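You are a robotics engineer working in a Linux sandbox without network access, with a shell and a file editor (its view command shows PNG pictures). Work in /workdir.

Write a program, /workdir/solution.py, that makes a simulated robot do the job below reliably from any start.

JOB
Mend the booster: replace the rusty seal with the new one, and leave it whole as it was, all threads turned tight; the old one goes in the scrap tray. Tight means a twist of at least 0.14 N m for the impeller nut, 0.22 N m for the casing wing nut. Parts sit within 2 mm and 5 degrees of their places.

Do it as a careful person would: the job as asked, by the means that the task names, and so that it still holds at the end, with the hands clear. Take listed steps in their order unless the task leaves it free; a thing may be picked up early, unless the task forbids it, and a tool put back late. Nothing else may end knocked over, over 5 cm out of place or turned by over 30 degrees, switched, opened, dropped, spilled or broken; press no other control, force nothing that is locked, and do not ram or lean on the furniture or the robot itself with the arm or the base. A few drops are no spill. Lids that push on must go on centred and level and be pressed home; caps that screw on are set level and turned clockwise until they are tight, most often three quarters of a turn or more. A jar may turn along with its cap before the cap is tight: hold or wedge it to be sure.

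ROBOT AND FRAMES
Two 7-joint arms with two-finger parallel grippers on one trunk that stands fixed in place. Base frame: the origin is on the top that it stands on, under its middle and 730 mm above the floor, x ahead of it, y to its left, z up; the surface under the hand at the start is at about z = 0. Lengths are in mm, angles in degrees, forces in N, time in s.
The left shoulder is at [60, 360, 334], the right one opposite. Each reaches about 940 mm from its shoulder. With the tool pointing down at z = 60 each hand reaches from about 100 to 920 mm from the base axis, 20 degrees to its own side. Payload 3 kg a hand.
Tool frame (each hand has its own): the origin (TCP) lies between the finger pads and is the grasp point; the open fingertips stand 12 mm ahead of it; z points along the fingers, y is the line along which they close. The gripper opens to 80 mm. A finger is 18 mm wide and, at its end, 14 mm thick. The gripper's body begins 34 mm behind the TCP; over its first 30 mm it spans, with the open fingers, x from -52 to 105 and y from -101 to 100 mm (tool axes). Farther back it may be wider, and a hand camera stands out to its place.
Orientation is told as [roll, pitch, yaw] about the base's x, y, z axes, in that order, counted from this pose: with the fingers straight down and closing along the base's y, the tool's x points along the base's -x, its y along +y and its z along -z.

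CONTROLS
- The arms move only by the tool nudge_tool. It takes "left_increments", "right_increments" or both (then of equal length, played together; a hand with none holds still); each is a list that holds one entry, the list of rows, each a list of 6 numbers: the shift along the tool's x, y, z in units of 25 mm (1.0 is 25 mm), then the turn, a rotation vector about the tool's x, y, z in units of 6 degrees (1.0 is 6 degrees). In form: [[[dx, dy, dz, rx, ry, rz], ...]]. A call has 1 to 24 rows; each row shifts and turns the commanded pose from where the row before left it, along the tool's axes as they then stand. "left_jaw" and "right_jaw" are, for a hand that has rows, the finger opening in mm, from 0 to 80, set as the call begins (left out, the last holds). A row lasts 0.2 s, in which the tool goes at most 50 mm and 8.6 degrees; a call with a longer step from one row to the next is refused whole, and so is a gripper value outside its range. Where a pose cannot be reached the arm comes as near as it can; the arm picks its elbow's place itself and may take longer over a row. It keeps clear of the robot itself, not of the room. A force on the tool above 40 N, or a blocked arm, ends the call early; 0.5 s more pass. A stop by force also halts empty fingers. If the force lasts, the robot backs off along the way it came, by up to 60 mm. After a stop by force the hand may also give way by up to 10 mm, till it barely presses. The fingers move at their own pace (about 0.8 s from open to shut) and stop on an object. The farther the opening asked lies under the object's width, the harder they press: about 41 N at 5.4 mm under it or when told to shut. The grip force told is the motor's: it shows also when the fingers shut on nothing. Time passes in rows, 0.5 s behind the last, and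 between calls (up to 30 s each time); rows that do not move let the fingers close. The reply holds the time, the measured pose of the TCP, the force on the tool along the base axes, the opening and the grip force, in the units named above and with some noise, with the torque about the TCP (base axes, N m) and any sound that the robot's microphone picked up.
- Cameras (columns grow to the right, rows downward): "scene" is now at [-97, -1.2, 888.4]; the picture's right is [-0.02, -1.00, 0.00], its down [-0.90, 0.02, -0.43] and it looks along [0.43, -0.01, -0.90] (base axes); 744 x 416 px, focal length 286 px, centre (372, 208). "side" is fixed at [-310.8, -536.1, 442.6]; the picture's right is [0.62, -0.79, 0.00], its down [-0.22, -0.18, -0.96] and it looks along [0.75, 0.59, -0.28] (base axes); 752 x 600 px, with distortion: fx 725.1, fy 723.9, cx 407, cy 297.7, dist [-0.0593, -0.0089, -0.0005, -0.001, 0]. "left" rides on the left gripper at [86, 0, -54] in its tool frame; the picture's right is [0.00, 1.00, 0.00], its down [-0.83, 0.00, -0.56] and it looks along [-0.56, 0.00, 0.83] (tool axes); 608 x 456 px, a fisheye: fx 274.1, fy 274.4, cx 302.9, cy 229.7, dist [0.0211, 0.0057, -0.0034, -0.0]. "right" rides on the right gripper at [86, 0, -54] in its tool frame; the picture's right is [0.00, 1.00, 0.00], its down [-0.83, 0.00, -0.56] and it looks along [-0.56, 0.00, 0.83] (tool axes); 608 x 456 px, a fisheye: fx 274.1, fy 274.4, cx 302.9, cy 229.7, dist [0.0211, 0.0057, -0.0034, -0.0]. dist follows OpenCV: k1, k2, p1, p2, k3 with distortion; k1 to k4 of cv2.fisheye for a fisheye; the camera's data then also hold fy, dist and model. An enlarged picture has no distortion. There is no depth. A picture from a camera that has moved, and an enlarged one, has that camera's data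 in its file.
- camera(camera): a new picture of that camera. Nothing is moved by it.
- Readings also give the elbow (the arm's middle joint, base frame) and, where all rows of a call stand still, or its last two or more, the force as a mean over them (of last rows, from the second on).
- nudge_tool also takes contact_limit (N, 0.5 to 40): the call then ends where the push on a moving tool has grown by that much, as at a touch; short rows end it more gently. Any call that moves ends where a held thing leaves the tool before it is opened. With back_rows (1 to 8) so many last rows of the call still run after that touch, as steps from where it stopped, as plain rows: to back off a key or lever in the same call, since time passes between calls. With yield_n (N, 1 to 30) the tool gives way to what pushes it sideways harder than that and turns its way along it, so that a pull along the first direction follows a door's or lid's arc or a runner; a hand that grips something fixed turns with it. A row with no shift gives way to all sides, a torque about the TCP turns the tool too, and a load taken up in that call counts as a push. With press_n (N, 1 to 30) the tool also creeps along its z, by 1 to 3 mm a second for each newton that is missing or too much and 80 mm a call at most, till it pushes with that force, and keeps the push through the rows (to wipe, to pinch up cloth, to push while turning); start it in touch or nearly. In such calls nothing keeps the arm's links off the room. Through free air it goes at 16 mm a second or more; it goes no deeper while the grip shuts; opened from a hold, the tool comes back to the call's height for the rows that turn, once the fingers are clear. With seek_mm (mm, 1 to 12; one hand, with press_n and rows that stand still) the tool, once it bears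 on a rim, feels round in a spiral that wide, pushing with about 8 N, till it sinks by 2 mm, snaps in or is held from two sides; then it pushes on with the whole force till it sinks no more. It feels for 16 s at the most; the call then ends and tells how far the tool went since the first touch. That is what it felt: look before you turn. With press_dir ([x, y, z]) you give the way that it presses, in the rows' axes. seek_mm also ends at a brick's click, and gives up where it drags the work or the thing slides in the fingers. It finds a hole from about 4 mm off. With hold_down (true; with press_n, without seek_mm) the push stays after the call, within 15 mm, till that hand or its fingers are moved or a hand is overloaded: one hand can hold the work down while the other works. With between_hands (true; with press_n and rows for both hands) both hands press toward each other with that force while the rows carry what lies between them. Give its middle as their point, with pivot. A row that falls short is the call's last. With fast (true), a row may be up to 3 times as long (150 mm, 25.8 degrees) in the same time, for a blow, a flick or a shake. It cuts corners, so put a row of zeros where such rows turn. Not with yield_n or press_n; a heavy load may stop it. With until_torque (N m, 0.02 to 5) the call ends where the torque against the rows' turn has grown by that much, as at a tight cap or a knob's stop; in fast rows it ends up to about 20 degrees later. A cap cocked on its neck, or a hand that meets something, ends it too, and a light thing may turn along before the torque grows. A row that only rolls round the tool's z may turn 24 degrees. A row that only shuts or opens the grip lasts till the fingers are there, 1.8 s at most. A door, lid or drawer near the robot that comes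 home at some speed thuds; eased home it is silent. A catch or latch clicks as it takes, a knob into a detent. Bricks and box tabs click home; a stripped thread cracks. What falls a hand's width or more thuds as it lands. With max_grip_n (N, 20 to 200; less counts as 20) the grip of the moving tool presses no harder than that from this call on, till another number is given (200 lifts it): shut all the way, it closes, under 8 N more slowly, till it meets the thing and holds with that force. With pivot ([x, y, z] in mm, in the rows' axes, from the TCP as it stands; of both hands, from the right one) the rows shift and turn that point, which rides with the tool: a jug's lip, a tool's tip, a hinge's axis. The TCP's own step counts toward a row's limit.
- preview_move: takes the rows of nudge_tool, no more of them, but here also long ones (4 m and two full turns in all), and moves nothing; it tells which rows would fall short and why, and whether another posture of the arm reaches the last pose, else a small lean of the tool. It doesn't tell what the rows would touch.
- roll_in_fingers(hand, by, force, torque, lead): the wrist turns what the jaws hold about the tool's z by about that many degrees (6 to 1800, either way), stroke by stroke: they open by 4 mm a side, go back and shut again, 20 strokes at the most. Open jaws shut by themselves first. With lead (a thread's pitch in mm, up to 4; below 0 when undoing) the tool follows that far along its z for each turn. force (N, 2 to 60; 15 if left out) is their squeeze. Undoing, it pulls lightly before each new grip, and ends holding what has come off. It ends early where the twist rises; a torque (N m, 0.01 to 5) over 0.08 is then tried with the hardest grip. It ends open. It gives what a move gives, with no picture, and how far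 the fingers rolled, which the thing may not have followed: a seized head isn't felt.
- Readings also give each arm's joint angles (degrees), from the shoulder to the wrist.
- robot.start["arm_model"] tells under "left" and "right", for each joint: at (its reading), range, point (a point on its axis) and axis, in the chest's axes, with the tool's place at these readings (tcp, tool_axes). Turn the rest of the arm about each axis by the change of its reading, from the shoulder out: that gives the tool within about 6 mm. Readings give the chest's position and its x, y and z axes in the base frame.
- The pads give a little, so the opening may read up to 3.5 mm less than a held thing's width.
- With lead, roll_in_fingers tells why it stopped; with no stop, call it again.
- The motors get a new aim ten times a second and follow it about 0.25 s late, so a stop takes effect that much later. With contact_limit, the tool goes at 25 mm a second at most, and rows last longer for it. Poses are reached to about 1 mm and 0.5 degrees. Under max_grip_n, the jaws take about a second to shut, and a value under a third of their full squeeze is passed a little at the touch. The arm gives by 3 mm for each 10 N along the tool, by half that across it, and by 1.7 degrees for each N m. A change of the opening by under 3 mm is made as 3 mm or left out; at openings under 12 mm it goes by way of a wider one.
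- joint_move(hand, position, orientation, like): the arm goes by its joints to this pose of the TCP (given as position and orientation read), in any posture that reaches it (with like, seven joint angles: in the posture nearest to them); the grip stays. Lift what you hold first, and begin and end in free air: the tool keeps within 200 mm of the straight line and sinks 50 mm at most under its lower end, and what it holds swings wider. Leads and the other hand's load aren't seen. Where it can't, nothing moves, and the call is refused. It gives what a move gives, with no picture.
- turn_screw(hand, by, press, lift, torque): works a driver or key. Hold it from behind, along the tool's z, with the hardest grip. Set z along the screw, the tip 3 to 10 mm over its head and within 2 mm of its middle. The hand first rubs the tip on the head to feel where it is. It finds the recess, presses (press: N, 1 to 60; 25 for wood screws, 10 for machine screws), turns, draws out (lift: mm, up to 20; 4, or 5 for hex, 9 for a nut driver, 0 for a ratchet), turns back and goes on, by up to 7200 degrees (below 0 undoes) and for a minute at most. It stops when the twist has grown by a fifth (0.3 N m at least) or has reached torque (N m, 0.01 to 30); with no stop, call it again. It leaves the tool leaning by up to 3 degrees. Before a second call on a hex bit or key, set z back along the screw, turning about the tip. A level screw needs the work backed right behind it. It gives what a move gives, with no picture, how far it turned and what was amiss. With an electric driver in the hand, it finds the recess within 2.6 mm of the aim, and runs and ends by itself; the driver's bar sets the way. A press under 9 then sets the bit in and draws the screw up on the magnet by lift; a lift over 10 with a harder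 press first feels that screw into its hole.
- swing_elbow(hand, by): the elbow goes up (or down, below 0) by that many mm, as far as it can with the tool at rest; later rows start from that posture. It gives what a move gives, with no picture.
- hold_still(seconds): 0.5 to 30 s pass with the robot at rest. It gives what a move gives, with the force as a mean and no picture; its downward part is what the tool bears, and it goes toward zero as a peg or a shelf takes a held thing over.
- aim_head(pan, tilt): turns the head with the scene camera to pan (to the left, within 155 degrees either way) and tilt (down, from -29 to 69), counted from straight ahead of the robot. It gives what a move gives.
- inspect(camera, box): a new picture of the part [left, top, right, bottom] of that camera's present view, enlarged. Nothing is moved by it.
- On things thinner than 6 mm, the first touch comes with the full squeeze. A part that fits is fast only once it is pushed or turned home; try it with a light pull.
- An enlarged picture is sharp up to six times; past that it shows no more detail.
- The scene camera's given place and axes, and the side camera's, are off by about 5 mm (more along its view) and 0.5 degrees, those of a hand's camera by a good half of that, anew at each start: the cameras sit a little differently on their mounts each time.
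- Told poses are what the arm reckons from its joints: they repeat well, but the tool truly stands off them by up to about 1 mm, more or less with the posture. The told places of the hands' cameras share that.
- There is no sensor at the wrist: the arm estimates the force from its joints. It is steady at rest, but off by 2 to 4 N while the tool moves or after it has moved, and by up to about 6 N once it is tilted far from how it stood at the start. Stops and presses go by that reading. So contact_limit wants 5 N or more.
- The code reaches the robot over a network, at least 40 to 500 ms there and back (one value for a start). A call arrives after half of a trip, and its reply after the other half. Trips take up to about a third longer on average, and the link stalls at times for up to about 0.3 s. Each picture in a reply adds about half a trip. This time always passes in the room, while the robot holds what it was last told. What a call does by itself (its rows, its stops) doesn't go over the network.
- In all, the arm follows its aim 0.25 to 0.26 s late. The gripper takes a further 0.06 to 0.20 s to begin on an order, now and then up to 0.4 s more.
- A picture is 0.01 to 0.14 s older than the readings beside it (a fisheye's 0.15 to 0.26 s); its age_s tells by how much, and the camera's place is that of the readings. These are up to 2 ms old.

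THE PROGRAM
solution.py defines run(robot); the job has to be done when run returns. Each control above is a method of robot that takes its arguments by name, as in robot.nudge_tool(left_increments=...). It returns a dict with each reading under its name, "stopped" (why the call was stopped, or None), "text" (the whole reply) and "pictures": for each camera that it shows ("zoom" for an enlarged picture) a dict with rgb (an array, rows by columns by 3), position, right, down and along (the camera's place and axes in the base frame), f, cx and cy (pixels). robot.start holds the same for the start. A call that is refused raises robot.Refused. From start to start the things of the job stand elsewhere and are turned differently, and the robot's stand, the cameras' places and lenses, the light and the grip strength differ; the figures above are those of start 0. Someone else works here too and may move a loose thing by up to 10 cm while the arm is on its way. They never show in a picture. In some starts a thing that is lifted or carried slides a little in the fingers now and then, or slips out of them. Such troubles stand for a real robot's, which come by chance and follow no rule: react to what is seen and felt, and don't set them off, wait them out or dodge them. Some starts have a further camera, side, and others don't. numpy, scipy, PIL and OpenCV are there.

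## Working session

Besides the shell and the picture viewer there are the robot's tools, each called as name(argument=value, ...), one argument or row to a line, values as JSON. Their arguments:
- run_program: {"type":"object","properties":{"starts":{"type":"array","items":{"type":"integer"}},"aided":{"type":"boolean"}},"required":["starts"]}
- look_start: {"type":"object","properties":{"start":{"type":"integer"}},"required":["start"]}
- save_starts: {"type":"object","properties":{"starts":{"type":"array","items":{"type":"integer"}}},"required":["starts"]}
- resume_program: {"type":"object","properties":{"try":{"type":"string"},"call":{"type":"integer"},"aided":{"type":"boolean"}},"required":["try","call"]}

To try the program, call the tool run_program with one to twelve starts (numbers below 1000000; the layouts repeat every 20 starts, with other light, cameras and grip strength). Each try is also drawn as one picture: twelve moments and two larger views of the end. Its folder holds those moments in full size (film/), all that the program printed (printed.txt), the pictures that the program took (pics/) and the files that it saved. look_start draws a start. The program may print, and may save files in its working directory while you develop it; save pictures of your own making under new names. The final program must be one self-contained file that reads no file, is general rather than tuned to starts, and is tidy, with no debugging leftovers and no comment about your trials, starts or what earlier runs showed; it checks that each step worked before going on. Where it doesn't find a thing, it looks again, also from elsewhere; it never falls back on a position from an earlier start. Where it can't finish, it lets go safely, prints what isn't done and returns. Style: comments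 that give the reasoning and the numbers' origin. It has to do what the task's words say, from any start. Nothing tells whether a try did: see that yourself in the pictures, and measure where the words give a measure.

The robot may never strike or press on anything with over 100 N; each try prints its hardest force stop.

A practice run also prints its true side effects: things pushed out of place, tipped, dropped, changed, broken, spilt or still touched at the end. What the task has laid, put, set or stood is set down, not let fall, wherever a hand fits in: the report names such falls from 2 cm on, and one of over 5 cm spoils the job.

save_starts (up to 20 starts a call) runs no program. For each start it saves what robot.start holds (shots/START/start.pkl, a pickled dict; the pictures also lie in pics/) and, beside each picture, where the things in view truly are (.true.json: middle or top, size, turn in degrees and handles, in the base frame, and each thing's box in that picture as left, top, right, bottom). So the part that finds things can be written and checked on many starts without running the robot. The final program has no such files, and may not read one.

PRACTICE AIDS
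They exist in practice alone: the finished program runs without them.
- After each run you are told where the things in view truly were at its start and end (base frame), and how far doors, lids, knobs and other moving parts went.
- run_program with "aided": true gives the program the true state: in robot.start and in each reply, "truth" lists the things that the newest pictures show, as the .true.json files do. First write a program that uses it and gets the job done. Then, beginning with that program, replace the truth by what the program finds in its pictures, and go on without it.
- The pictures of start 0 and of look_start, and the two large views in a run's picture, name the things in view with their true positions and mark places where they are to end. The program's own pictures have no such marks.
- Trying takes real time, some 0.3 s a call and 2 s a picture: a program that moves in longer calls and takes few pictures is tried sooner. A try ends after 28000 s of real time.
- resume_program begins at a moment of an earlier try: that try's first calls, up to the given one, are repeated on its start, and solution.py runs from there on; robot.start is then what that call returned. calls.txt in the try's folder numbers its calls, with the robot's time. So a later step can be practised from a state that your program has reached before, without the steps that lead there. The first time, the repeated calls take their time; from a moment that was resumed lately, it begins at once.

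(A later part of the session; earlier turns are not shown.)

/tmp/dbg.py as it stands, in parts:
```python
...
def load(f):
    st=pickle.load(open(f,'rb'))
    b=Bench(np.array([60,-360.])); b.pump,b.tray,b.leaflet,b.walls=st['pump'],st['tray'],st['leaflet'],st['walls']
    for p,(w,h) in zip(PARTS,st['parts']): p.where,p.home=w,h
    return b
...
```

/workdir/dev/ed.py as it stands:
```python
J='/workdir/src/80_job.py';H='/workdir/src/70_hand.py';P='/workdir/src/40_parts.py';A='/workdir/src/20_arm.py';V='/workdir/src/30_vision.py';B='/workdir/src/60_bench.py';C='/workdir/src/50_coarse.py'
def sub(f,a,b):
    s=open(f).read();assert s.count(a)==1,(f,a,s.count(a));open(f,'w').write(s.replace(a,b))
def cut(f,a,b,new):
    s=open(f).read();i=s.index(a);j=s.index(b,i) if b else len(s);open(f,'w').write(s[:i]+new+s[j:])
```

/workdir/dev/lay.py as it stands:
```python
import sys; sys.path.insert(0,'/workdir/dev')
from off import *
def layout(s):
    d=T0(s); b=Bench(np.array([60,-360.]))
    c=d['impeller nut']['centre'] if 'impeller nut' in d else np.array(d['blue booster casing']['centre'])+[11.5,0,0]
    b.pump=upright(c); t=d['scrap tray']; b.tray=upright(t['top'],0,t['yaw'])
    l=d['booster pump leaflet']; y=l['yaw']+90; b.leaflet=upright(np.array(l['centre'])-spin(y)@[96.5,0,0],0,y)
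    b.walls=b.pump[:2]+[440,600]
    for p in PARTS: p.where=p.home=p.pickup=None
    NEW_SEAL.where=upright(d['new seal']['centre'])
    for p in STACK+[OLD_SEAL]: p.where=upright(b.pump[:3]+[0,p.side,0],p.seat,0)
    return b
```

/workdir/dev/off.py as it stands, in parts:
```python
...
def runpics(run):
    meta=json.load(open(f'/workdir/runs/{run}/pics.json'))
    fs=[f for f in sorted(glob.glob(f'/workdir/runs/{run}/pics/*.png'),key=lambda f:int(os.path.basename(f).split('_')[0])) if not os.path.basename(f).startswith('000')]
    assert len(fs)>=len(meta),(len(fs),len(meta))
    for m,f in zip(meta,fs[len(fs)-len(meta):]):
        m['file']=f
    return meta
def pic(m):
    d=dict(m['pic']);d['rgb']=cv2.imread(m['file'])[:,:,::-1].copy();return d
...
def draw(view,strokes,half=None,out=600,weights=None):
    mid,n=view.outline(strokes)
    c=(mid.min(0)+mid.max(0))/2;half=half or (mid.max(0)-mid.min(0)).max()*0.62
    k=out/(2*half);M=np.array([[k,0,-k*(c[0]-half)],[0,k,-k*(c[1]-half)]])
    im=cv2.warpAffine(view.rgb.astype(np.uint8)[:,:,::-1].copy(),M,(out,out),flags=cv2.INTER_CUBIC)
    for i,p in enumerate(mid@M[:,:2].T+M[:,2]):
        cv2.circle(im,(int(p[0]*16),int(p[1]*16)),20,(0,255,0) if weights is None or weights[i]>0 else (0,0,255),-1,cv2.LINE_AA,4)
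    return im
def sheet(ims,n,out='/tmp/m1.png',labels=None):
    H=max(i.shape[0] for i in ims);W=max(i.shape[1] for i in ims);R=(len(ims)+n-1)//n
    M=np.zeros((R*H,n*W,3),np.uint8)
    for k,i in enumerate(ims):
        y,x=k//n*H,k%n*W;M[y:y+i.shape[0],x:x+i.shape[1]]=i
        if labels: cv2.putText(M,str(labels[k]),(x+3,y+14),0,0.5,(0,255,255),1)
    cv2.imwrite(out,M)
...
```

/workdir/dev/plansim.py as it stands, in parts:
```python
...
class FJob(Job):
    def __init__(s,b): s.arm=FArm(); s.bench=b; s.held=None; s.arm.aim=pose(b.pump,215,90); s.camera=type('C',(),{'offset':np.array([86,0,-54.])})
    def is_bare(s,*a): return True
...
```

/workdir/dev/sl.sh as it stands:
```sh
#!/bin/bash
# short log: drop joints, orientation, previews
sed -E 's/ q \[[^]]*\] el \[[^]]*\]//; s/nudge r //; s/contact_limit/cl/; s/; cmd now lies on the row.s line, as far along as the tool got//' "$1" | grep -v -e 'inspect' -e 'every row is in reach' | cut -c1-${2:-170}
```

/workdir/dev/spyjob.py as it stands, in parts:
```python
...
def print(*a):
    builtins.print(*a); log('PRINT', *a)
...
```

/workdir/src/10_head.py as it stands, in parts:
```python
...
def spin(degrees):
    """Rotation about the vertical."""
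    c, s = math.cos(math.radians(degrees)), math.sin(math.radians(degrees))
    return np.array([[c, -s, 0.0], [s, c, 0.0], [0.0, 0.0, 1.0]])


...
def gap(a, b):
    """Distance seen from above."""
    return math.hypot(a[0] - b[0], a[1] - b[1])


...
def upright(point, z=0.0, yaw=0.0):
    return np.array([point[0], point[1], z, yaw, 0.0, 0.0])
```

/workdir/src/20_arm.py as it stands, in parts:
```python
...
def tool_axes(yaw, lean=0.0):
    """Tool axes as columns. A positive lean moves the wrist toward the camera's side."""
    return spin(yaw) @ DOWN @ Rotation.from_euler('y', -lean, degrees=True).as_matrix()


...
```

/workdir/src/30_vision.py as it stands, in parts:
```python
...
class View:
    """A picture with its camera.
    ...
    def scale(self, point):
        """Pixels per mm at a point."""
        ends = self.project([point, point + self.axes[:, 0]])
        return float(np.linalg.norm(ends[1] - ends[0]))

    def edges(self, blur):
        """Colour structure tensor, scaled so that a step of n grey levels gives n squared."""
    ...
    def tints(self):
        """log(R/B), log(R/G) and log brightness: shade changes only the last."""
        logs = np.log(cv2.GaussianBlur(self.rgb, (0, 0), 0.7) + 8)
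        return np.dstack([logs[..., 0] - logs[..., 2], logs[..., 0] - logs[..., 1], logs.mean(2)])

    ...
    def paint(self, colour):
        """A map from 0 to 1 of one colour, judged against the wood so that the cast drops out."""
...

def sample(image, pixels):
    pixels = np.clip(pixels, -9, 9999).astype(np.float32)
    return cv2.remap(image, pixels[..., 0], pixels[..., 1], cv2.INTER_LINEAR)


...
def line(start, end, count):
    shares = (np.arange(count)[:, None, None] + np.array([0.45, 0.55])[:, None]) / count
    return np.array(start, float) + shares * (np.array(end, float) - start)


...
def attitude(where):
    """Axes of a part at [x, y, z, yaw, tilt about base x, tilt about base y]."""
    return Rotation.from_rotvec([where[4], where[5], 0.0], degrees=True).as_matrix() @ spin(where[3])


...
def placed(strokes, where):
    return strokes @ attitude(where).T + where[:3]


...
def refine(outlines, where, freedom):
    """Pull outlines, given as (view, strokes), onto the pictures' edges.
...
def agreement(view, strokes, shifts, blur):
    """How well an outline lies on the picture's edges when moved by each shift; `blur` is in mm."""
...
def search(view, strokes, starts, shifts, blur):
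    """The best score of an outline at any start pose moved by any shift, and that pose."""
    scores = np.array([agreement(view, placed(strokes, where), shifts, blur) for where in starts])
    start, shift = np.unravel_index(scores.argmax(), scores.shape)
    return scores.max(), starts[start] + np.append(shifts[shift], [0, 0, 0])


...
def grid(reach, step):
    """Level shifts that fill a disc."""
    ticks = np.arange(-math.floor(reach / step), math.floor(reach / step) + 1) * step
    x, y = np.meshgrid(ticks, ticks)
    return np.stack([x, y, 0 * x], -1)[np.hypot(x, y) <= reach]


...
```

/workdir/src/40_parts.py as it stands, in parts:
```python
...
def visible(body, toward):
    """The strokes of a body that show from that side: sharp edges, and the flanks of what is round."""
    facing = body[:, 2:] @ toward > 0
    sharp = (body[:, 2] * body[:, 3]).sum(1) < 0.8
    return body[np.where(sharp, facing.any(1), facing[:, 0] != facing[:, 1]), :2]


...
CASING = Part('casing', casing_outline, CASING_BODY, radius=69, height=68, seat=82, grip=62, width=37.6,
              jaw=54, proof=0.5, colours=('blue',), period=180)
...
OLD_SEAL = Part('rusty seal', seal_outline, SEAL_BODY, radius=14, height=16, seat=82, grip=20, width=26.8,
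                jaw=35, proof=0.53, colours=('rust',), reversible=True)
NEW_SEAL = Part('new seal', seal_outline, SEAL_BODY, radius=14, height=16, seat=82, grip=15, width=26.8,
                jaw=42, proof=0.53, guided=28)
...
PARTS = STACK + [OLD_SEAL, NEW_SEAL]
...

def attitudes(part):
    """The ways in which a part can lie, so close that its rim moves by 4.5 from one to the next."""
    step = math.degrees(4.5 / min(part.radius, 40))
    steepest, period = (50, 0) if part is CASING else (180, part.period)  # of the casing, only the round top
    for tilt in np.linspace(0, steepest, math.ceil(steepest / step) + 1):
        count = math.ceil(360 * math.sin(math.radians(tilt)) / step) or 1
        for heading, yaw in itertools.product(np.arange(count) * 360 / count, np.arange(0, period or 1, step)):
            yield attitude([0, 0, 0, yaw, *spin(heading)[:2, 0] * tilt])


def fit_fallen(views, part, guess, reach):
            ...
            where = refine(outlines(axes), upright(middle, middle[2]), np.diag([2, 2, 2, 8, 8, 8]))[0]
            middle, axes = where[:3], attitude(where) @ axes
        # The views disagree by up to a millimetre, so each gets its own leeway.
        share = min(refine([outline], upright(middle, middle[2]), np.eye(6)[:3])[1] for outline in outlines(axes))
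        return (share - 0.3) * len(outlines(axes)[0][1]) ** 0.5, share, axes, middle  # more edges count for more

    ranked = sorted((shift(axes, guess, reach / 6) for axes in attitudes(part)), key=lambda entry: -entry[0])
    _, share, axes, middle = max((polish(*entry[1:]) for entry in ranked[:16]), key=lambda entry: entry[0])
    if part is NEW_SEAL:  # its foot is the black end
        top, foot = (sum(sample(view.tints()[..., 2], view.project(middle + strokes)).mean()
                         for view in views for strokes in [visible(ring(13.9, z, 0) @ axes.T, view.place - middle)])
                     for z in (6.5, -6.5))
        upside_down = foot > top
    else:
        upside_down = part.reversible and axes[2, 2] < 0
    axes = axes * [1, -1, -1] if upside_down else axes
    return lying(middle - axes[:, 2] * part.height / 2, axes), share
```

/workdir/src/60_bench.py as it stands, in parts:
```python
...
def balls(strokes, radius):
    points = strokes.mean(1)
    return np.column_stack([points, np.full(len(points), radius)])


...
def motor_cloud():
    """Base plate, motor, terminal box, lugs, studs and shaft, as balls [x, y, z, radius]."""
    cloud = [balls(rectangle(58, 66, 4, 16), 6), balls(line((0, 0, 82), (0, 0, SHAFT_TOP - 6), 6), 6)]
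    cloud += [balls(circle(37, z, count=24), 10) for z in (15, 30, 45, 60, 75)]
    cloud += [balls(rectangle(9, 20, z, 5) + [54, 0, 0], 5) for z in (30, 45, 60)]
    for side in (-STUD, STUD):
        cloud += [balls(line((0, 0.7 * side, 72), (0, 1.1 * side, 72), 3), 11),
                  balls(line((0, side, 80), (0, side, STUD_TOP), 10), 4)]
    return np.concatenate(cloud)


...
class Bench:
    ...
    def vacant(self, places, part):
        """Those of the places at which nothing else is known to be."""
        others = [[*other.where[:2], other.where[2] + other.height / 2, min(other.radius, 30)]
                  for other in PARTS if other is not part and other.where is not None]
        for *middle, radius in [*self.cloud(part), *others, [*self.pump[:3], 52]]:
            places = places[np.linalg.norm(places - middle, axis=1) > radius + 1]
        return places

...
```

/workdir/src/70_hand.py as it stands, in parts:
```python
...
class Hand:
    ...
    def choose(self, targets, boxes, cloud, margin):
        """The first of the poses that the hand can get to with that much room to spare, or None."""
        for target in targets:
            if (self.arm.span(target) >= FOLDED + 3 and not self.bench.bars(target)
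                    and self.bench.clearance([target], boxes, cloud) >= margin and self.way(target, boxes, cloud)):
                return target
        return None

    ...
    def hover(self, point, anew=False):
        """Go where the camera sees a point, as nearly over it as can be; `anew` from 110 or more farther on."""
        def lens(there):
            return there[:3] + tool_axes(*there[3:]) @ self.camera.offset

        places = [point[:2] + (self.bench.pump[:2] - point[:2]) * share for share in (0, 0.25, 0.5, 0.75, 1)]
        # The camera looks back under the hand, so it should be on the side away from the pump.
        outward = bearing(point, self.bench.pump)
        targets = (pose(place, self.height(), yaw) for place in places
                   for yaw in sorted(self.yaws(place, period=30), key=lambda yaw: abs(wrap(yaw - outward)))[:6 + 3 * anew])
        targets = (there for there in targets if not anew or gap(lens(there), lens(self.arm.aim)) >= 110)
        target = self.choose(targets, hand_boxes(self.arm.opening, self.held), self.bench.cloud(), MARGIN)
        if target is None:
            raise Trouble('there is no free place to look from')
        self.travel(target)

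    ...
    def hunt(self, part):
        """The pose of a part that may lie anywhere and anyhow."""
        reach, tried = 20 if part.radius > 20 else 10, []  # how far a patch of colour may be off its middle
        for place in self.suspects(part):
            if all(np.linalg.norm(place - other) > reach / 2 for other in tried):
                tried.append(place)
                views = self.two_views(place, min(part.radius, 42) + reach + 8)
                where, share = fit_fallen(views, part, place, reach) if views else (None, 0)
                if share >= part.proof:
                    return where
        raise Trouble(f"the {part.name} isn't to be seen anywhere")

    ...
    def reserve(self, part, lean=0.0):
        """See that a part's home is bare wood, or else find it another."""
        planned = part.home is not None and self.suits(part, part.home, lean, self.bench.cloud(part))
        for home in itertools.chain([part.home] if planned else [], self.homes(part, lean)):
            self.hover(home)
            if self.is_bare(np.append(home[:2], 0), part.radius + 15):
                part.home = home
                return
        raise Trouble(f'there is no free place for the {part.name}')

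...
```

```bash
cd /workdir; bash dev/sl.sh runs/038_start346/log.txt 200 | tail -40; ls runs/038_start346/pics | tail -8; python3 - <<'E'
import json
for m in json.load(open('/workdir/runs/038_start346/pics.json'))[-4:]: print(m['n'],m['box'],m['pic']['f'],m['pic']['position'],m['pic']['along'],m['pic']['cx'])
E
```

```text
  #396 t1076 14  [256.9, -89.7, 214.7] [-0.2, 0.1, 120.1] F [1.1, 0.3, -0.3] Mz 0.0 op 41.1 g 0.1  
  #400 t1080 14  [257.9, -93.3, 215.0] [0.0, 0.0, 29.9] F [0.2, -2.4, -0.4] Mz 0.01 op 41.1 g 0.0  
  #401 t1080 swing r 0 hand=right by=200 [257.9, -93.3, 214.9] [0.0, 0.0, 29.9] F [0.2, -2.6, -0.4] Mz 0.0 op 41.1 g 0.2  right hand out of reach, approached as far as the arm can: row 1
  #405 t1084 14  [257.7, -93.2, 214.8] [-0.1, 0.1, 120.0] F [-0.6, 0.7, 0.3] Mz -0.07 op 41.1 g 0.1  
FIT fallen rusty seal [ 200.18 -135.94    8.26  -32.47  -86.35   17.21] share 0.46 guess [-10.3  -8.9  -1.7 -32.5 -86.4  17.2] true [ 433. -157.   -2.  206.   90.    0.]
FALLEN middle [ 201.74 -128.1     8.53] tilt 88.05
  #409 t1090 14  [233.2, -90.1, 214.8] [-0.2, -0.1, 30.0] F [-1.9, -1.3, -0.8] Mz -0.12 op 41.1 g 0.1  
  #410 t1091 swing r 0 hand=right by=200 [233.2, -90.1, 214.8] [-0.2, -0.1, 30.1] F [-1.8, -1.4, -1.0] Mz -0.12 op 41.1 g 0.1  right hand out of reach, approached as far as the arm can: row 1
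  #414 t1095 14  [233.1, -89.4, 215.2] [-0.3, 0.0, 120.0] F [0.9, 1.3, -1.6] Mz -0.02 op 41.1 g 0.1  
FIT fallen rusty seal [ 158.52 -129.64    1.87  -14.08  -88.67    6.13] share 0.33 guess [ -2.  -10.1  -8.1 -14.1 -88.7   6.1] true [ 433. -157.   -2.  206.   90.    0.]
FALLEN middle [ 159.07 -121.66    2.02] tilt 88.89
  #418 t1101 17  [226.1, -81.6, 215.5] [-0.1, -0.1, -0.1] F [-0.2, 0.2, 0.0] Mz -0.13 op 41.1 g 0.0  
  #419 t1102 swing r 0 hand=right by=200 [226.1, -81.6, 215.4] [-0.1, -0.1, 0.0] F [-0.2, 0.4, -0.1] Mz -0.13 op 41.1 g 0.1  right hand out of reach, approached as far as the arm can: row 1
  #423 t1106 13  [225.1, -81.1, 215.7] [-0.1, -0.1, 90.2] F [0.7, 1.7, -1.1] Mz -0.07 op 41.1 g 0.1  
FIT fallen rusty seal [ 145.29 -114.65   11.31  -10.6    -0.8    25.61] share 0.31 guess [ -0.2 -12.7   1.3 -10.6  -0.8  25.6] true [ 433. -157.   -2.  206.   90.    0.]
FALLEN middle [ 148.75 -114.55   18.52] tilt 25.62
  #427 t1113 22  [457.9, 168.7, 215.1] [0.0, -0.1, -119.9] F [0.0, -1.2, -1.0] Mz 0.05 op 41.1 g 0.1  
  #431 t1117 13  [457.7, 168.3, 215.5] [-0.1, -0.1, 150.0] F [0.2, 1.8, 0.6] Mz -0.07 op 41.1 g 0.1  
  #432 t1118 swing r 0 hand=right by=200 [457.8, 168.3, 215.5] [-0.1, -0.1, 150.1] F [0.5, 1.7, 0.6] Mz -0.08 op 41.1 g 0.1  right hand out of reach, approached as far as the arm can: row 1
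  #436 t1123 19  [342.7, -521.6, 216.2] [-0.4, 0.1, 90.0] F [-0.4, -0.3, -0.6] Mz -0.16 op 41.1 g 0.0  
  #437 t1124 swing r 0 hand=right by=200 [342.9, -521.4, 215.7] [-0.3, 0.2, 90.0] F [-0.6, -0.6, -1.4] Mz -0.02 op 41.1 g 0.0  right hand out of reach, approached as far as the arm can: row 1
  #441 t1128 13  [342.9, -521.9, 215.8] [-0.1, -0.1, 0.1] F [1.4, -0.7, -1.6] Mz -0.01 op 41.1 g 0.1  
  #445 t1132 18  [256.6, -117.7, 216.0] [-0.3, 0.2, 60.2] F [0.4, 1.2, -0.6] Mz -0.22 op 41.1 g 0.1  
  #446 t1134 swing r 0 hand=right by=200 [256.6, -117.9, 215.8] [-0.2, 0.2, 60.2] F [1.0, 1.3, 0.7] Mz -0.16 op 41.1 g 0.1  right hand out of reach, approached as far as the arm can: row 1
  #450 t1137 13  [257.1, -117.7, 215.5] [0.1, -0.4, -30.1] F [0.3, -0.6, -0.3] Mz -0.05 op 41.1 g 0.1  
  #451 t1138 swing r 0 hand=right by=200 [257.0, -117.7, 215.1] [0.0, -0.3, -30.0] F [0.3, -1.1, -0.8] Mz 0.01 op 41.1 g 0.0  right hand out of reach, approached as far as the arm can: row 1
  #455 t1141 5  [160.2, -61.7, 215.5] [-0.2, -0.1, 0.2] F [-0.5, 0.2, -1.5] Mz -0.12 op 41.1 g 0.0  
  #456 t1142 swing r 0 hand=right by=200 [160.3, -61.9, 215.3] [-0.2, -0.1, 0.2] F [-1.1, 0.6, -1.3] Mz -0.07 op 41.1 g 0.1  right hand out of reach, approached as far as the arm can: row 1
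  #460 t1145 13  [160.6, -61.9, 215.1] [-0.3, 0.0, 90.0] F [0.2, 1.6, -0.9] Mz -0.11 op 41.1 g 0.0  
  #464 t1151 21  [342.8, 168.6, 214.9] [0.1, -0.3, -119.7] F [-0.9, 0.7, -0.6] Mz -0.02 op 41.1 g 0.0  
  #468 t1156 24  [342.5, 168.4, 215.0] [0.0, -0.2, 67.6] F [2.5, -1.3, -1.1] Mz -0.03 op 41.1 g 0.1  
  #469 t1160 14  [343.1, 168.2, 215.4] [0.0, 0.0, -29.9] F [0.4, 1.0, -0.3] Mz -0.13 op 41.1 g 0.2  
  #470 t1161 swing r 0 hand=right by=200 [342.6, 168.5, 215.4] [0.0, 0.0, -29.9] F [1.6, 0.7, 1.2] Mz -0.12 op 41.1 g 0.0  right hand out of reach, approached as far as the arm can: row 1
  #474 t1167 24  [464.4, 126.2, 215.2] [0.0, 0.3, 150.2] F [0.0, 0.7, -1.2] Mz -0.06 op 41.1 g 0.0  
  #475 t1170 9  [505.7, 112.0, 216.1] [0.1, 0.1, -149.7] F [-1.1, -0.7, -0.3] Mz -0.17 op 41.1 g 0.0  
  #479 t1173 13  [505.7, 111.1, 214.3] [0.0, 0.2, 120.1] F [-0.4, 0.3, 0.9] Mz -0.11 op 41.1 g 0.0  
  #480 t1174 swing r 0 hand=right by=200 [505.6, 111.1, 214.3] [0.0, 0.2, 120.2] F [-0.3, 0.2, 0.7] Mz -0.11 op 41.1 g 0.0  right hand out of reach, approached as far as the arm can: row 1
  #484 t1177 9  [305.2, -59.8, 214.4] [0.0, -0.1, 90.0] F [0.1, 0.7, 1.0] Mz -0.17 op 41.1 g 0.1  
  #485 t1178 swing r 0 hand=right by=200 [305.6, -59.6, 214.4] [0.0, 0.0, 90.1] F [0.2, 0.6, 1.0] Mz -0.17 op 41.1 g 0.1  right hand out of reach, approached as far as the arm can: row 1
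  #489 t1182 14  [305.2, -59.9, 215.0] [0.1, -0.1, 0.0] F [1.7, 0.8, -0.4] Mz 0.03 op 41.1 g 0.1  
950_zoom.json
950_zoom.png
956_zoom.json
956_zoom.png
961_zoom.json
961_zoom.png
965_zoom.json
965_zoom.png
476 [146.99372214894478, 0.0, 422.3951147883864, 275.40139263944167] 414.1 [579.3, 155.4, 271.0] [-0.485, -0.2835, -0.8273] 353.9
481 [93.73997237487315, 44.903690889212626, 340.47854068270664, 291.64225919704614] 461.9 [548.5, 37.7, 269.8] [-0.2817, 0.4826, -0.8293] 533.3
486 [299.8564988532597, 0.0, 453.50155390563646, 153.6450550523768] 633.1 [305.8, -144.9, 269.2] [-0.0014, 0.5616, -0.8275] 49.7
490 [0.0, 68.47217555032847, 134.36648309221766, 202.83865864254614] 299.1 [219.7, -60.4, 270.1] [0.5631, 0.0011, -0.8263] 641.3
```

```bash
cd /workdir; grep -e FIT -e STEP -e STOOD runs/038_start346/log.txt | cut -c1-190; python3 -c "
import pickle;s=pickle.load(open('runs/037_start346/state_fell_new_seal.pkl','rb'));print(s['parts'],s['lost'])" | tr -s ' \n' ' ' | cut -c1-900
```

```text
STEP stand new seal 0
FIT fallen new seal [399.17  38.46  21.36  -0.72  58.08  92.02] share 0.25 guess [-10.8  15.5  11.4  -0.7  58.1  92. ] true [385.  43.   0. 196.   0.   0.]
FIT fallen new seal [304.99  -6.91  10.23   7.72 -91.4   -0.6 ] share 0.48 guess [ -0.   -4.9   0.2   7.7 -91.4  -0.6] true [385.  43.   0. 196.   0.   0.]
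FIT fallen new seal [384.24  43.37   2.2  -23.78  -2.09   2.95] share 0.83 guess [ -3.3   0.4  -7.8 -23.8  -2.1   3. ] true [385.  43.   0. 196.   0.   0.]
FIT fit4 new seal [384.62  44.5    0.     0.     0.     0.  ] share 0.96 guess [0.4 1.1 0.  0.  0.  0. ] true [385.  43.   0. 196.   0.   0.]
PRINT STOOD new seal 38
STEP stand rusty seal 38
FIT fallen rusty seal [ 451.58 -178.12    6.29   66.99  -63.06  -41.47] share 0.11 guess [ -6.4  -1.1  -3.7  67.  -63.1 -41.5] true [ 433. -157.   -2.  206.   90.    0.]
FIT fallen rusty seal [ 439.65 -153.32   13.32    6.89   36.25  -62.96] share 0.46 guess [  4.2  -3.8   3.3   6.9  36.2 -63. ] true [ 433. -157.   -2.  206.   90.    0.]
FIT fallen rusty seal [ 425.89 -159.75   14.18  -30.4   -29.13   68.22] share 0.50 guess [-17.1 -10.2   4.2 -30.4 -29.1  68.2] true [ 433. -157.   -2.  206.   90.    0.]
FIT fallen rusty seal [ 351.85  -72.24   15.48 -116.96   -2.73   17.07] share 0.28 guess [  -8.7   -2.7    5.5 -117.    -2.7   17.1] true [ 433. -157.   -2.  206.   90.    0.]
FIT fallen rusty seal [ 440.96 -151.3     8.94   -4.66   36.21  -61.63] share 0.48 guess [  5.5   5.7  -1.1  -4.7  36.2 -61.6] true [ 433. -157.   -2.  206.   90.    0.]
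FIT fallen rusty seal [353.87 -34.72  12.3  -13.12 -69.61  -0.22] share 0.24 guess [  0.9   4.8   2.3 -13.1 -69.6  -0.2] true [ 433. -157.   -2.  206.   90.    0.]
FIT fallen rusty seal [343.78 -79.45  76.45  -1.17 -46.15 -54.18] share 0.25 guess [ -0.2 -13.6 -13.5  -1.2 -46.2 -54.2] true [ 433. -157.   -2.  206.   90.    0.]
FIT fallen rusty seal [358.34 -55.91  15.73  -1.06   0.09  86.4 ] share 0.14 guess [-2.2 -3.9  5.7 -1.1  0.1 86.4] true [ 433. -157.   -2.  206.   90.    0.]
FIT fallen rusty seal [ 371.19  -46.18   26.48 -162.66    0.13  -83.48] share 0.26 guess [  13.2  -11.7   16.5 -162.7    0.1  -83.5] true [ 433. -157.   -2.  206.   90.    0.]
FIT fallen rusty seal [ 204.41 -135.3    14.27  -28.82  -85.38   26.09] share 0.38 guess [-13.6  -5.8   4.3 -28.8 -85.4  26.1] true [ 433. -157.   -2.  206.   90.    0.]
FIT fallen rusty seal [ 145.57 -114.77   10.76 -110.28   -7.52   25.45] share 0.30 guess [   2.6    7.2    0.8 -110.3   -7.5   25.4] true [ 433. -157.   -2.  206.   90.    0.]
FIT fallen rusty seal [225.17 -48.2   12.52 -26.07  -3.15  72.99] share 0.35 guess [ -5.3  -8.7   2.5 -26.1  -3.1  73. ] true [ 433. -157.   -2.  206.   90.    0.]
FIT fallen rusty seal [161.62 -26.5    5.88  59.28  29.76  14.94] share 0.25 guess [ 3.6  0.5 -4.1 59.3 29.8 14.9] true [ 433. -157.   -2.  206.   90.    0.]
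FIT fallen rusty seal [224.6  -66.46   9.06 168.09   9.84  68.52] share 0.23 guess [ -3.4  -9.5  -0.9 168.1   9.8  68.5] true [ 433. -157.   -2.  206.   90.    0.]
FIT fallen rusty seal [ 200.18 -135.94    8.26  -32.47  -86.35   17.21] share 0.46 guess [-10.3  -8.9  -1.7 -32.5 -86.4  17.2] true [ 433. -157.   -2.  206.   90.    0.]
FIT fallen rusty seal [ 158.52 -129.64    1.87  -14.08  -88.67    6.13] share 0.33 guess [ -2.  -10.1  -8.1 -14.1 -88.7   6.1] true [ 433. -157.   -2.  206.   90.    0.]
FIT fallen rusty seal [ 145.29 -114.65   11.31  -10.6    -0.8    25.61] share 0.31 guess [ -0.2 -12.7   1.3 -10.6  -0.8  25.6] true [ 433. -157.   -2.  206.   90.    0.]
[(array([ 4.38e+02, -3.94e+02, 2.50e-01, 2.80e+01, 0.00e+00, 0.00e+00]), array([ 390. , -420. , 14.5, 30. , 0. ])), (array([ 3.02e+02, -1.55e+02, 2.50e-01, 1.67e+02, 0.00e+00, 0.00e+00]), array([ 585. , -285. , 14.5, 70. , 0. ])), (array([ 404.58421182, -255.02745727, 0. , 60.08525996, 0. , 0. ]), array([ 405., -255., 62., 60., 0.])), (array([ 495. , -284. , 3.5, -63. , 0. , 0. ]), array([ 450. , -375. , 14.5, 80. , 0. ])), (array([ 497., -340., 0., -80., 0., 0.]), array([ 495. , -330. , 14.5, 100. , 0. ])), (array([ 402. , -320. , 0.5, -100. , 0. , 0. ]), array([ 390., -360., 14., 70., 0.])), (array([ 433., -157., 6., 116., 0., 0.]), array([197.85283642, -81.44672614, 24. , 21. , 0. ])), (array([385., 43., 0., 106., 0., 0.]), array([275.59482783, 75.18935134, 15. , 145. , 0. ]))] [True, True, False, True, True, True, True, True] 
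```

```bash
cd /workdir; cat > dev/showfall.py <<'E'
import sys; sys.path.insert(0,'/workdir/dev')
from off import *
PN={p.name:p for p in PARTS}
def fallen(run):
    ms=runpics(run); return [(ms[i-1],m) for i,m in enumerate(ms) if m.get('kind')=='fallen']
def views_of(pair): return [View(pic(x),np.array(pair[1]['error']),np.array(pair[1]['wood'])) for x in pair]
def drawfit(pair,w=None,out=330):
    m=pair[1];p=PN[m['part']];w=np.array(m['where']) if w is None else w;ims=[]
    for v in views_of(pair):
        body=np.concatenate(p.body)@attitude(w).T
        ims.append(draw(v,visible(body,v.place-w[:3])+w[:3],half=(p.radius+12)*v.scale(w[:3]),out=out))
    return ims
if __name__=='__main__':
    fs=fallen(sys.argv[1]);ims=[];lab=[]
    for i in map(int,sys.argv[2:]):
        ims+=drawfit(fs[i]);lab+=['%d %s %.2f'%(fs[i][1]['n'],fs[i][1]['part'],fs[i][1]['share'])]*2
    sheet(ims,4,labels=lab)
E
python3 dev/showfall.py 038_start346 4 5 1 17
```

```text
(no output)
```

View /tmp/m1.png

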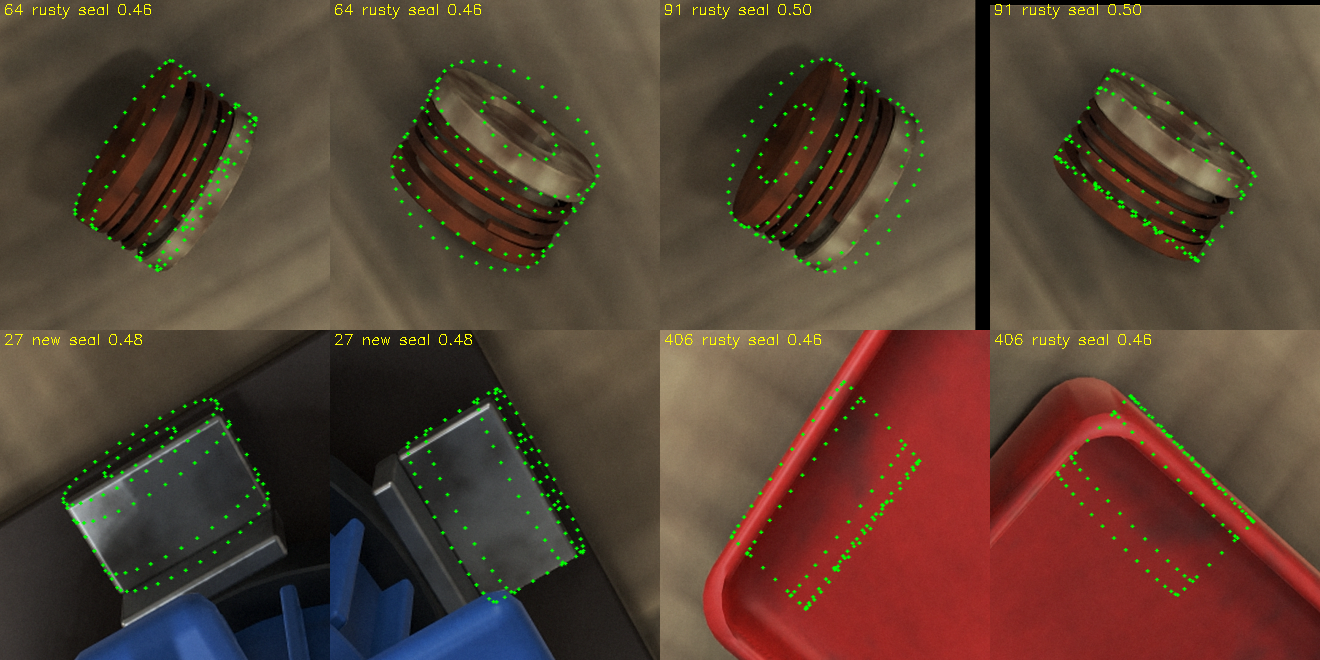

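```bash
cd /workdir; cat > /tmp/a.py <<'E'
import sys; sys.path.insert(0,'/workdir/dev')
from showfall import *
fs=fallen('038_start346');ims=[]
for i in (4,5):
    views=views_of(fs[i]);part=OLD_SEAL;guess=np.array(fs[i][1]['guess'][:3])
    body = np.concatenate(part.body) - np.outer([1, 1, 0, 0], [0, 0, part.height / 2])
    def outlines(axes): return [(view, visible(body @ axes.T, view.place - guess)) for view in views]
    def shift(axes, middle, step):
        shifts = np.concatenate([grid(6 * step, step) + [0, 0, 2 * step * i] for i in range(-3, 4)])
        scores = sum(agreement(view, strokes[::2] + middle, shifts, 0.6 * step) for view, strokes in outlines(axes))
        return scores.max(), axes, middle + shifts[scores.argmax()]
    ranked = sorted((shift(axes, guess, 10 / 6) for axes in attitudes(part)), key=lambda entry: -entry[0])
    for k,(sc,axes,middle) in enumerate(ranked[:20]):
        a0=axes[:,2];s2,_,middle = shift(axes, middle, 10 / 18)
        for _ in range(2):
            where = refine(outlines(axes), upright(middle, middle[2]), np.diag([2, 2, 2, 8, 8, 8]))[0]
            middle, axes = where[:3], attitude(where) @ axes
        sh=[refine([outline], upright(middle, middle[2]), np.eye(6)[:3])[1] for outline in outlines(axes)]
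        print(k,'%.2f %.2f'%(sc,s2),a0,axes[:,2],middle,np.array(sh),len(outlines(axes)[0][1]))
    print([v.rgb.shape for v in views],[v.scale(guess) for v in views])
E
python3 /tmp/a.py
```

```text
0 0.52 0.44 [-0.8  -0.52  0.31] [-0.83 -0.48  0.3 ] [ 433.03 -157.13   15.71] [0.53 0.46] 111
1 0.51 0.36 [-0.8  -0.52 -0.31] [-0.8  -0.53 -0.3 ] [ 434.86 -156.66   13.64] [0.3  0.39] 111
2 0.51 0.38 [ 0.87  0.38 -0.31] [ 0.87  0.44 -0.23] [ 433.74 -156.68   15.12] [0.5  0.34] 111
3 0.50 0.36 [-0.24 -0.19 -0.95] [-0.22 -0.11 -0.97] [ 435.35 -153.99    2.76] [0.35 0.23] 111
4 0.50 0.35 [-0.51 -0.29 -0.81] [-0.55 -0.22 -0.8 ] [ 432.54 -155.98    6.12] [0.3  0.37] 111
5 0.50 0.29 [-0.13  0.28 -0.95] [-0.22  0.24 -0.94] [ 435.1  -153.08    7.71] [0.3 0.2] 111
6 0.49 0.35 [ 0.29  0.51 -0.81] [ 0.35  0.49 -0.8 ] [ 432.68 -154.15    7.2 ] [0.23 0.31] 111
7 0.49 0.35 [ 0.59 -0.    0.81] [0.59 0.01 0.81] [ 432.53 -155.41   10.21] [0.27 0.31] 111
8 0.49 0.46 [-0.75 -0.31 -0.59] [-0.77 -0.25 -0.59] [ 433.02 -156.95   14.82] [0.38 0.48] 111
9 0.49 0.35 [-0.3   0.07 -0.95] [-0.27  0.04 -0.96] [ 434.97 -155.87   12.74] [0.26 0.31] 111
10 0.48 0.33 [ 0.13  0.28 -0.95] [ 0.1   0.26 -0.96] [ 436.51 -154.64   13.31] [0.24 0.36] 111
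11 0.48 0.30 [ 0.   -0.31  0.95] [-0.02 -0.36  0.93] [ 433.62 -153.39    6.22] [0.23 0.17] 111
12 0.48 0.30 [ 0.   -0.81  0.59] [ 0.12 -0.77  0.63] [ 433.62 -154.05    3.72] [0.29 0.28] 111
13 0.48 0.35 [0.3  0.07 0.95] [0.26 0.06 0.96] [ 434.52 -153.98   -0.83] [0.41 0.28] 111
14 0.48 0.39 [-0.81 -0.59  0.  ] [-0.81 -0.59  0.  ] [ 434.47 -155.78   15.36] [0.32 0.43] 111
15 0.48 0.40 [ 0.57  0.57 -0.59] [ 0.61  0.47 -0.63] [ 434.79 -156.1    14.71] [0.35 0.34] 111
16 0.48 0.34 [-0.92 -0.23 -0.31] [-0.9  -0.29 -0.33] [ 428.3  -156.52    2.2 ] [0.31 0.39] 111
17 0.47 0.37 [0.51 0.29 0.81] [0.51 0.18 0.84] [ 433.29 -155.5     5.11] [0.3  0.33] 111
18 0.47 0.35 [-0.59  0.   -0.81] [-0.59 -0.   -0.81] [ 430.22 -157.18   12.72] [0.23 0.37] 111
19 0.47 0.35 [0.87 0.38 0.31] [0.87 0.39 0.3 ] [ 433.69 -156.12   13.75] [0.41 0.52] 111
[(608, 608, 3), (608, 608, 3)] [8.745683221719453, 8.752339965931276]
0 0.52 0.36 [-0.24 -0.19 -0.95] [-0.21 -0.11 -0.97] [ 436.25 -153.69    7.74] [0.44 0.24] 111
1 0.51 0.29 [-0.13  0.28 -0.95] [-0.24  0.24 -0.94] [ 435.54 -153.21   10.  ] [0.39 0.25] 111
2 0.51 0.36 [-0.92 -0.23 -0.31] [-0.89 -0.32 -0.32] [ 436.76 -155.47   18.04] [0.35 0.43] 111
3 0.51 0.37 [0.3  0.07 0.95] [ 0.27 -0.07  0.96] [ 436.94 -153.83    9.71] [0.44 0.32] 111
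4 0.50 0.32 [ 0.   -0.31  0.95] [ 0.04 -0.24  0.97] [ 437.23 -153.5    11.36] [0.32 0.29] 111
5 0.50 0.41 [0.81 0.59 0.  ] [0.8  0.6  0.01] [ 434.84 -153.29    9.51] [0.3  0.43] 111
6 0.49 0.41 [0.87 0.38 0.31] [0.88 0.38 0.27] [ 432.97 -156.72   16.36] [0.5  0.59] 111
7 0.49 0.38 [-0.3   0.07 -0.95] [-0.31  0.1  -0.94] [ 434.21 -152.99    1.42] [0.4  0.29] 111
8 0.49 0.35 [ 0.29  0.51 -0.81] [ 0.29  0.47 -0.83] [ 432.48 -154.06    8.11] [0.3  0.36] 111
9 0.49 0.42 [0.95 0.31 0.  ] [0.93 0.36 0.02] [ 437.77 -154.98   16.62] [0.38 0.41] 111
10 0.49 0.38 [-0.8  -0.52 -0.31] [-0.8  -0.52 -0.3 ] [ 434.3  -157.39   16.55] [0.37 0.41] 111
11 0.49 0.39 [ 0.57  0.57 -0.59] [ 0.63  0.48 -0.61] [ 437.55 -154.39   14.66] [0.4  0.33] 111
12 0.49 0.37 [-0.51 -0.29 -0.81] [-0.5  -0.12 -0.86] [ 436.15 -155.87   15.7 ] [0.38 0.3 ] 111
13 0.48 0.43 [-0.75 -0.31 -0.59] [-0.77 -0.28 -0.57] [ 433.6  -155.3     8.24] [0.39 0.5 ] 111
14 0.48 0.31 [ 0.    0.59 -0.81] [-0.09  0.63 -0.77] [ 433.11 -150.78   -4.24] [0.2  0.24] 111
15 0.48 0.33 [-0.29 -0.51  0.81] [-0.3  -0.52  0.8 ] [ 434.21 -151.26   -1.05] [0.26 0.27] 111
16 0.47 0.34 [ 0.59 -0.    0.81] [0.56 0.12 0.82] [ 435.8  -155.96   15.83] [0.34 0.32] 111
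17 0.47 0.30 [-0.29  0.51 -0.81] [-0.31  0.46 -0.83] [ 435.07 -153.37    7.73] [0.33 0.23] 111
18 0.47 0.39 [-0.81 -0.59  0.  ] [-0.8 -0.6 -0. ] [ 434.13 -155.57   13.96] [0.39 0.43] 111
19 0.47 0.31 [ 0.   -0.81  0.59] [-0.  -0.8  0.6] [ 433.75 -154.31    5.33] [0.24 0.3 ] 111
[(608, 608, 3), (608, 608, 3)] [8.753026634895152, 8.728156480391469]
```

```bash
cd /workdir; python3 - <<'E'
import sys; sys.path.insert(0,'dev')
from ed import *
cut(P,"def attitudes(part):","    if part is NEW_SEAL:  # its foot",'''def attitudes(part, step):
    """The ways in which a part can lie, `step` degrees apart."""
    steepest, period = (50, 0) if part is CASING else (180, part.period)  # of the casing, only the round top
    for tilt in np.linspace(0, steepest, math.ceil(steepest / step) + 1):
        count = math.ceil(360 * math.sin(math.radians(tilt)) / step) or 1
        for heading, yaw in itertools.product(np.arange(count) * 360 / count, np.arange(0, period or 1, step)):
            yield attitude([0, 0, 0, yaw, *spin(heading)[:2, 0] * tilt])


def fit_fallen(views, part, guess, reach):
    """Find a part in any attitude, with its middle within `reach` of a guess.

    Returns its pose and, for the worse view, the share of its outline that lies on edges.
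    """
    body = np.concatenate(part.body) - np.outer([1, 1, 0, 0], [0, 0, part.height / 2])
    turn = math.degrees(4.5 / min(part.radius, 40))  # moves its rim by 4.5
    shifts = np.concatenate([grid(reach, reach / 6) + [0, 0, reach * i / 3] for i in range(-3, 4)])

    def outline(view, axes):
        return visible(body, (view.place - guess) @ axes) @ axes.T

    def locate(axes):
        scores = sum(agreement(view, outline(view, axes)[::2] + guess, shifts, reach / 10) for view in views)
        return scores.max(), axes, [guess + shifts[scores.argmax()]] * len(views)

    def slide(axes, middles, step):
        """The views disagree by up to a millimetre, so from here on each has its own middle."""
        found = [search(view, outline(view, axes), [upright(middle, middle[2])],
                        grid(4 * step, step) @ view.axes.T, 0.8 * step) for view, middle in zip(views, middles)]
        return sum(score for score, _ in found), axes, [where[:3] for _, where in found]

    def polish(axes, middles):
        nudges = np.array(list(itertools.product((-1, 0, 1), (-1, 0, 1), (-1, 0, 1) if part.pitch else [0])))
        for share, step in ((0.4, 0.7), (0.2, 0.4), (0.08, 0.25)):
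            turns = Rotation.from_rotvec(nudges * share * turn, degrees=True).as_matrix()
            _, axes, middles = max((slide(axes @ each, middles, step) for each in turns), key=lambda entry: entry[0])
        share = min(refine([(view, outline(view, axes))], upright(middle, middle[2]), np.eye(6)[:3])[1]
                    for view, middle in zip(views, middles))
        return (share - 0.3) * len(outline(views[0], axes)) ** 0.5, share, axes, middles  # more edges count for more

    ranked = sorted(map(locate, attitudes(part, turn)), key=lambda entry: -entry[0])
    _, share, axes, middles = max((polish(*entry[1:]) for entry in ranked[:24]), key=lambda entry: entry[0])
    middle = meeting_point(views, middles)
''')
sub(V,"def sample(image, pixels):",'''def meeting_point(views, points):
    """The point nearest to the lines of sight from each view to its point."""
    rays = [(point - view.place) / np.linalg.norm(point - view.place) for view, point in zip(views, points)]
    across = [np.eye(3) - np.outer(ray, ray) for ray in rays]
    return np.linalg.solve(sum(across), sum(each @ point for each, point in zip(across, points)))


def sample(image, pixels):''')
sub(H,"""        places = [point[:2] +""","""        def sees(there):  # far off the lens's axis, enlarged pictures are smeared
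            ray = (point[:3] - lens(there)) @ tool_axes(*there[3:])
            return (ray @ self.camera.mount['along'] > 0.7 * np.linalg.norm(ray)
                    and not (anew and gap(lens(there), lens(self.arm.aim)) < 110))

        places = [point[:2] +""")
sub(H,"""        targets = (there for there in targets if not anew or gap(lens(there), lens(self.arm.aim)) >= 110)
        target = self.choose(targets,""","""        target = self.choose(filter(sees, targets),""")
sub(H,"[:6 + 3 * anew])",")")
sub(H,"self.hover(home)","self.hover(upright(home))")
sub(H,"""                if share >= part.proof:
""","""                if share >= part.proof and len(self.bench.vacant(placed([[0, 0, part.height / 2]], where), part)):
""")
sub(B,'''"""Base plate, motor, terminal box, lugs, studs and shaft''','''"""Base plate, shaft, motor, terminal box, feet, lugs and studs''')
sub(B,"        cloud += [balls(line((0, 0.7 * side, 72)","        cloud += [balls(line((-12, 0.92 * side, 10), (12, 0.92 * side, 10), 4), 8),\n                  balls(line((0, 0.7 * side, 72)")
sub('/workdir/dev/plansim.py',"{'offset':np.array([86,0,-54.])}","{'offset':np.array([86,0,-54.]),'mount':{'along':np.array([-.56,0,.83])}}")
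E
cat > /tmp/a.py <<'E'
import sys,time; sys.path.insert(0,'/workdir/dev')
from showfall import *
fs=fallen('038_start346');ims=[]
for i,f in enumerate(fs):
    views=views_of(f);part=PN[f[1]['part']];guess=np.array(f[1]['guess'][:3]);t=time.time()
    w,s=fit_fallen(views,part,guess,10)
    print(i,part.name,'%.2f was %.2f'%(s,f[1]['share']),w[:3]+attitude(w)[:,2]*8,attitude(w)[:,2],'%.1fs'%(time.time()-t))
v=views_of(fs[4])[0];T=v.tints()-v.wood;m=v.paint('rust')>.5;print(np.percentile(T[m],[10,50,90],axis=0))
v=views_of(fs[17])[0];T=v.tints()-v.wood;m=v.paint('rust')>.5;print(np.percentile(T[m],[10,50,90],axis=0))
E
python3 /tmp/a.py
```

```text
0 new seal 0.25 was 0.25 [405.66  33.16   5.87] [ 0.91 -0.31 -0.28] 2.2s
1 new seal 0.57 was 0.48 [305.2   -0.06  12.97] [ 0.    0.98 -0.21] 2.0s
2 new seal 0.83 was 0.83 [384.92  43.61  10.85] [0.02 0.03 1.  ] 1.9s
3 rusty seal 0.18 was 0.11 [ 446.43 -177.81   21.63] [-0.37  0.88  0.29] 2.1s
4 rusty seal 0.68 was 0.46 [ 433.33 -157.12   16.09] [-0.89 -0.45  0.  ] 2.0s
5 rusty seal 0.47 was 0.50 [ 434.26 -154.56    9.95] [0.89 0.45 0.01] 2.0s
6 rusty seal 0.27 was 0.28 [352.7  -59.76  -0.27] [-0.95  0.01  0.3 ] 2.0s
7 rusty seal 0.70 was 0.48 [ 433.15 -156.85   16.53] [-0.89 -0.45  0.01] 1.9s
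8 rusty seal 0.24 was 0.24 [350.89 -32.39   4.74] [0.13 0.21 0.97] 2.1s
9 rusty seal 0.29 was 0.25 [339.18 -72.6   76.81] [-0.85  0.33  0.41] 2.3s
10 rusty seal 0.21 was 0.14 [357.39 -52.56  12.13] [-0.96 -0.01  0.29] 2.0s
11 rusty seal 0.26 was 0.26 [353.2  -35.69  27.46] [ 0.02 -0.98  0.2 ] 2.0s
12 rusty seal 0.50 was 0.38 [ 206.1  -129.09   11.36] [0.13 0.99 0.03] 2.1s
13 rusty seal 0.44 was 0.30 [ 156.73 -121.76    2.33] [0.15 0.99 0.03] 2.0s
14 rusty seal 0.43 was 0.35 [238.63 -41.99  -4.25] [0.96 0.04 0.28] 2.1s
15 rusty seal 0.30 was 0.25 [161.72 -32.96  13.09] [ 0.32 -0.39  0.87] 2.0s
16 rusty seal 0.27 was 0.23 [223.91 -48.49  17.48] [-0.39 -0.32  0.87] 2.0s
17 rusty seal 0.54 was 0.46 [ 205.22 -129.49   17.79] [0.15 0.99 0.03] 2.2s
18 rusty seal 0.51 was 0.33 [ 158.8  -122.17    3.8 ] [0.16 0.99 0.02] 2.1s
19 rusty seal 0.31 was 0.31 [ 147.66 -114.94   16.11] [0.4  0.06 0.92] 2.1s
[[ 0.39  0.32 -1.41]
 [ 0.53  0.4  -0.97]
 [ 0.68  0.5  -0.61]]
[[ 0.68  0.87 -0.75]
 [ 0.87  1.05 -0.4 ]
 [ 0.97  1.13 -0.31]]
```

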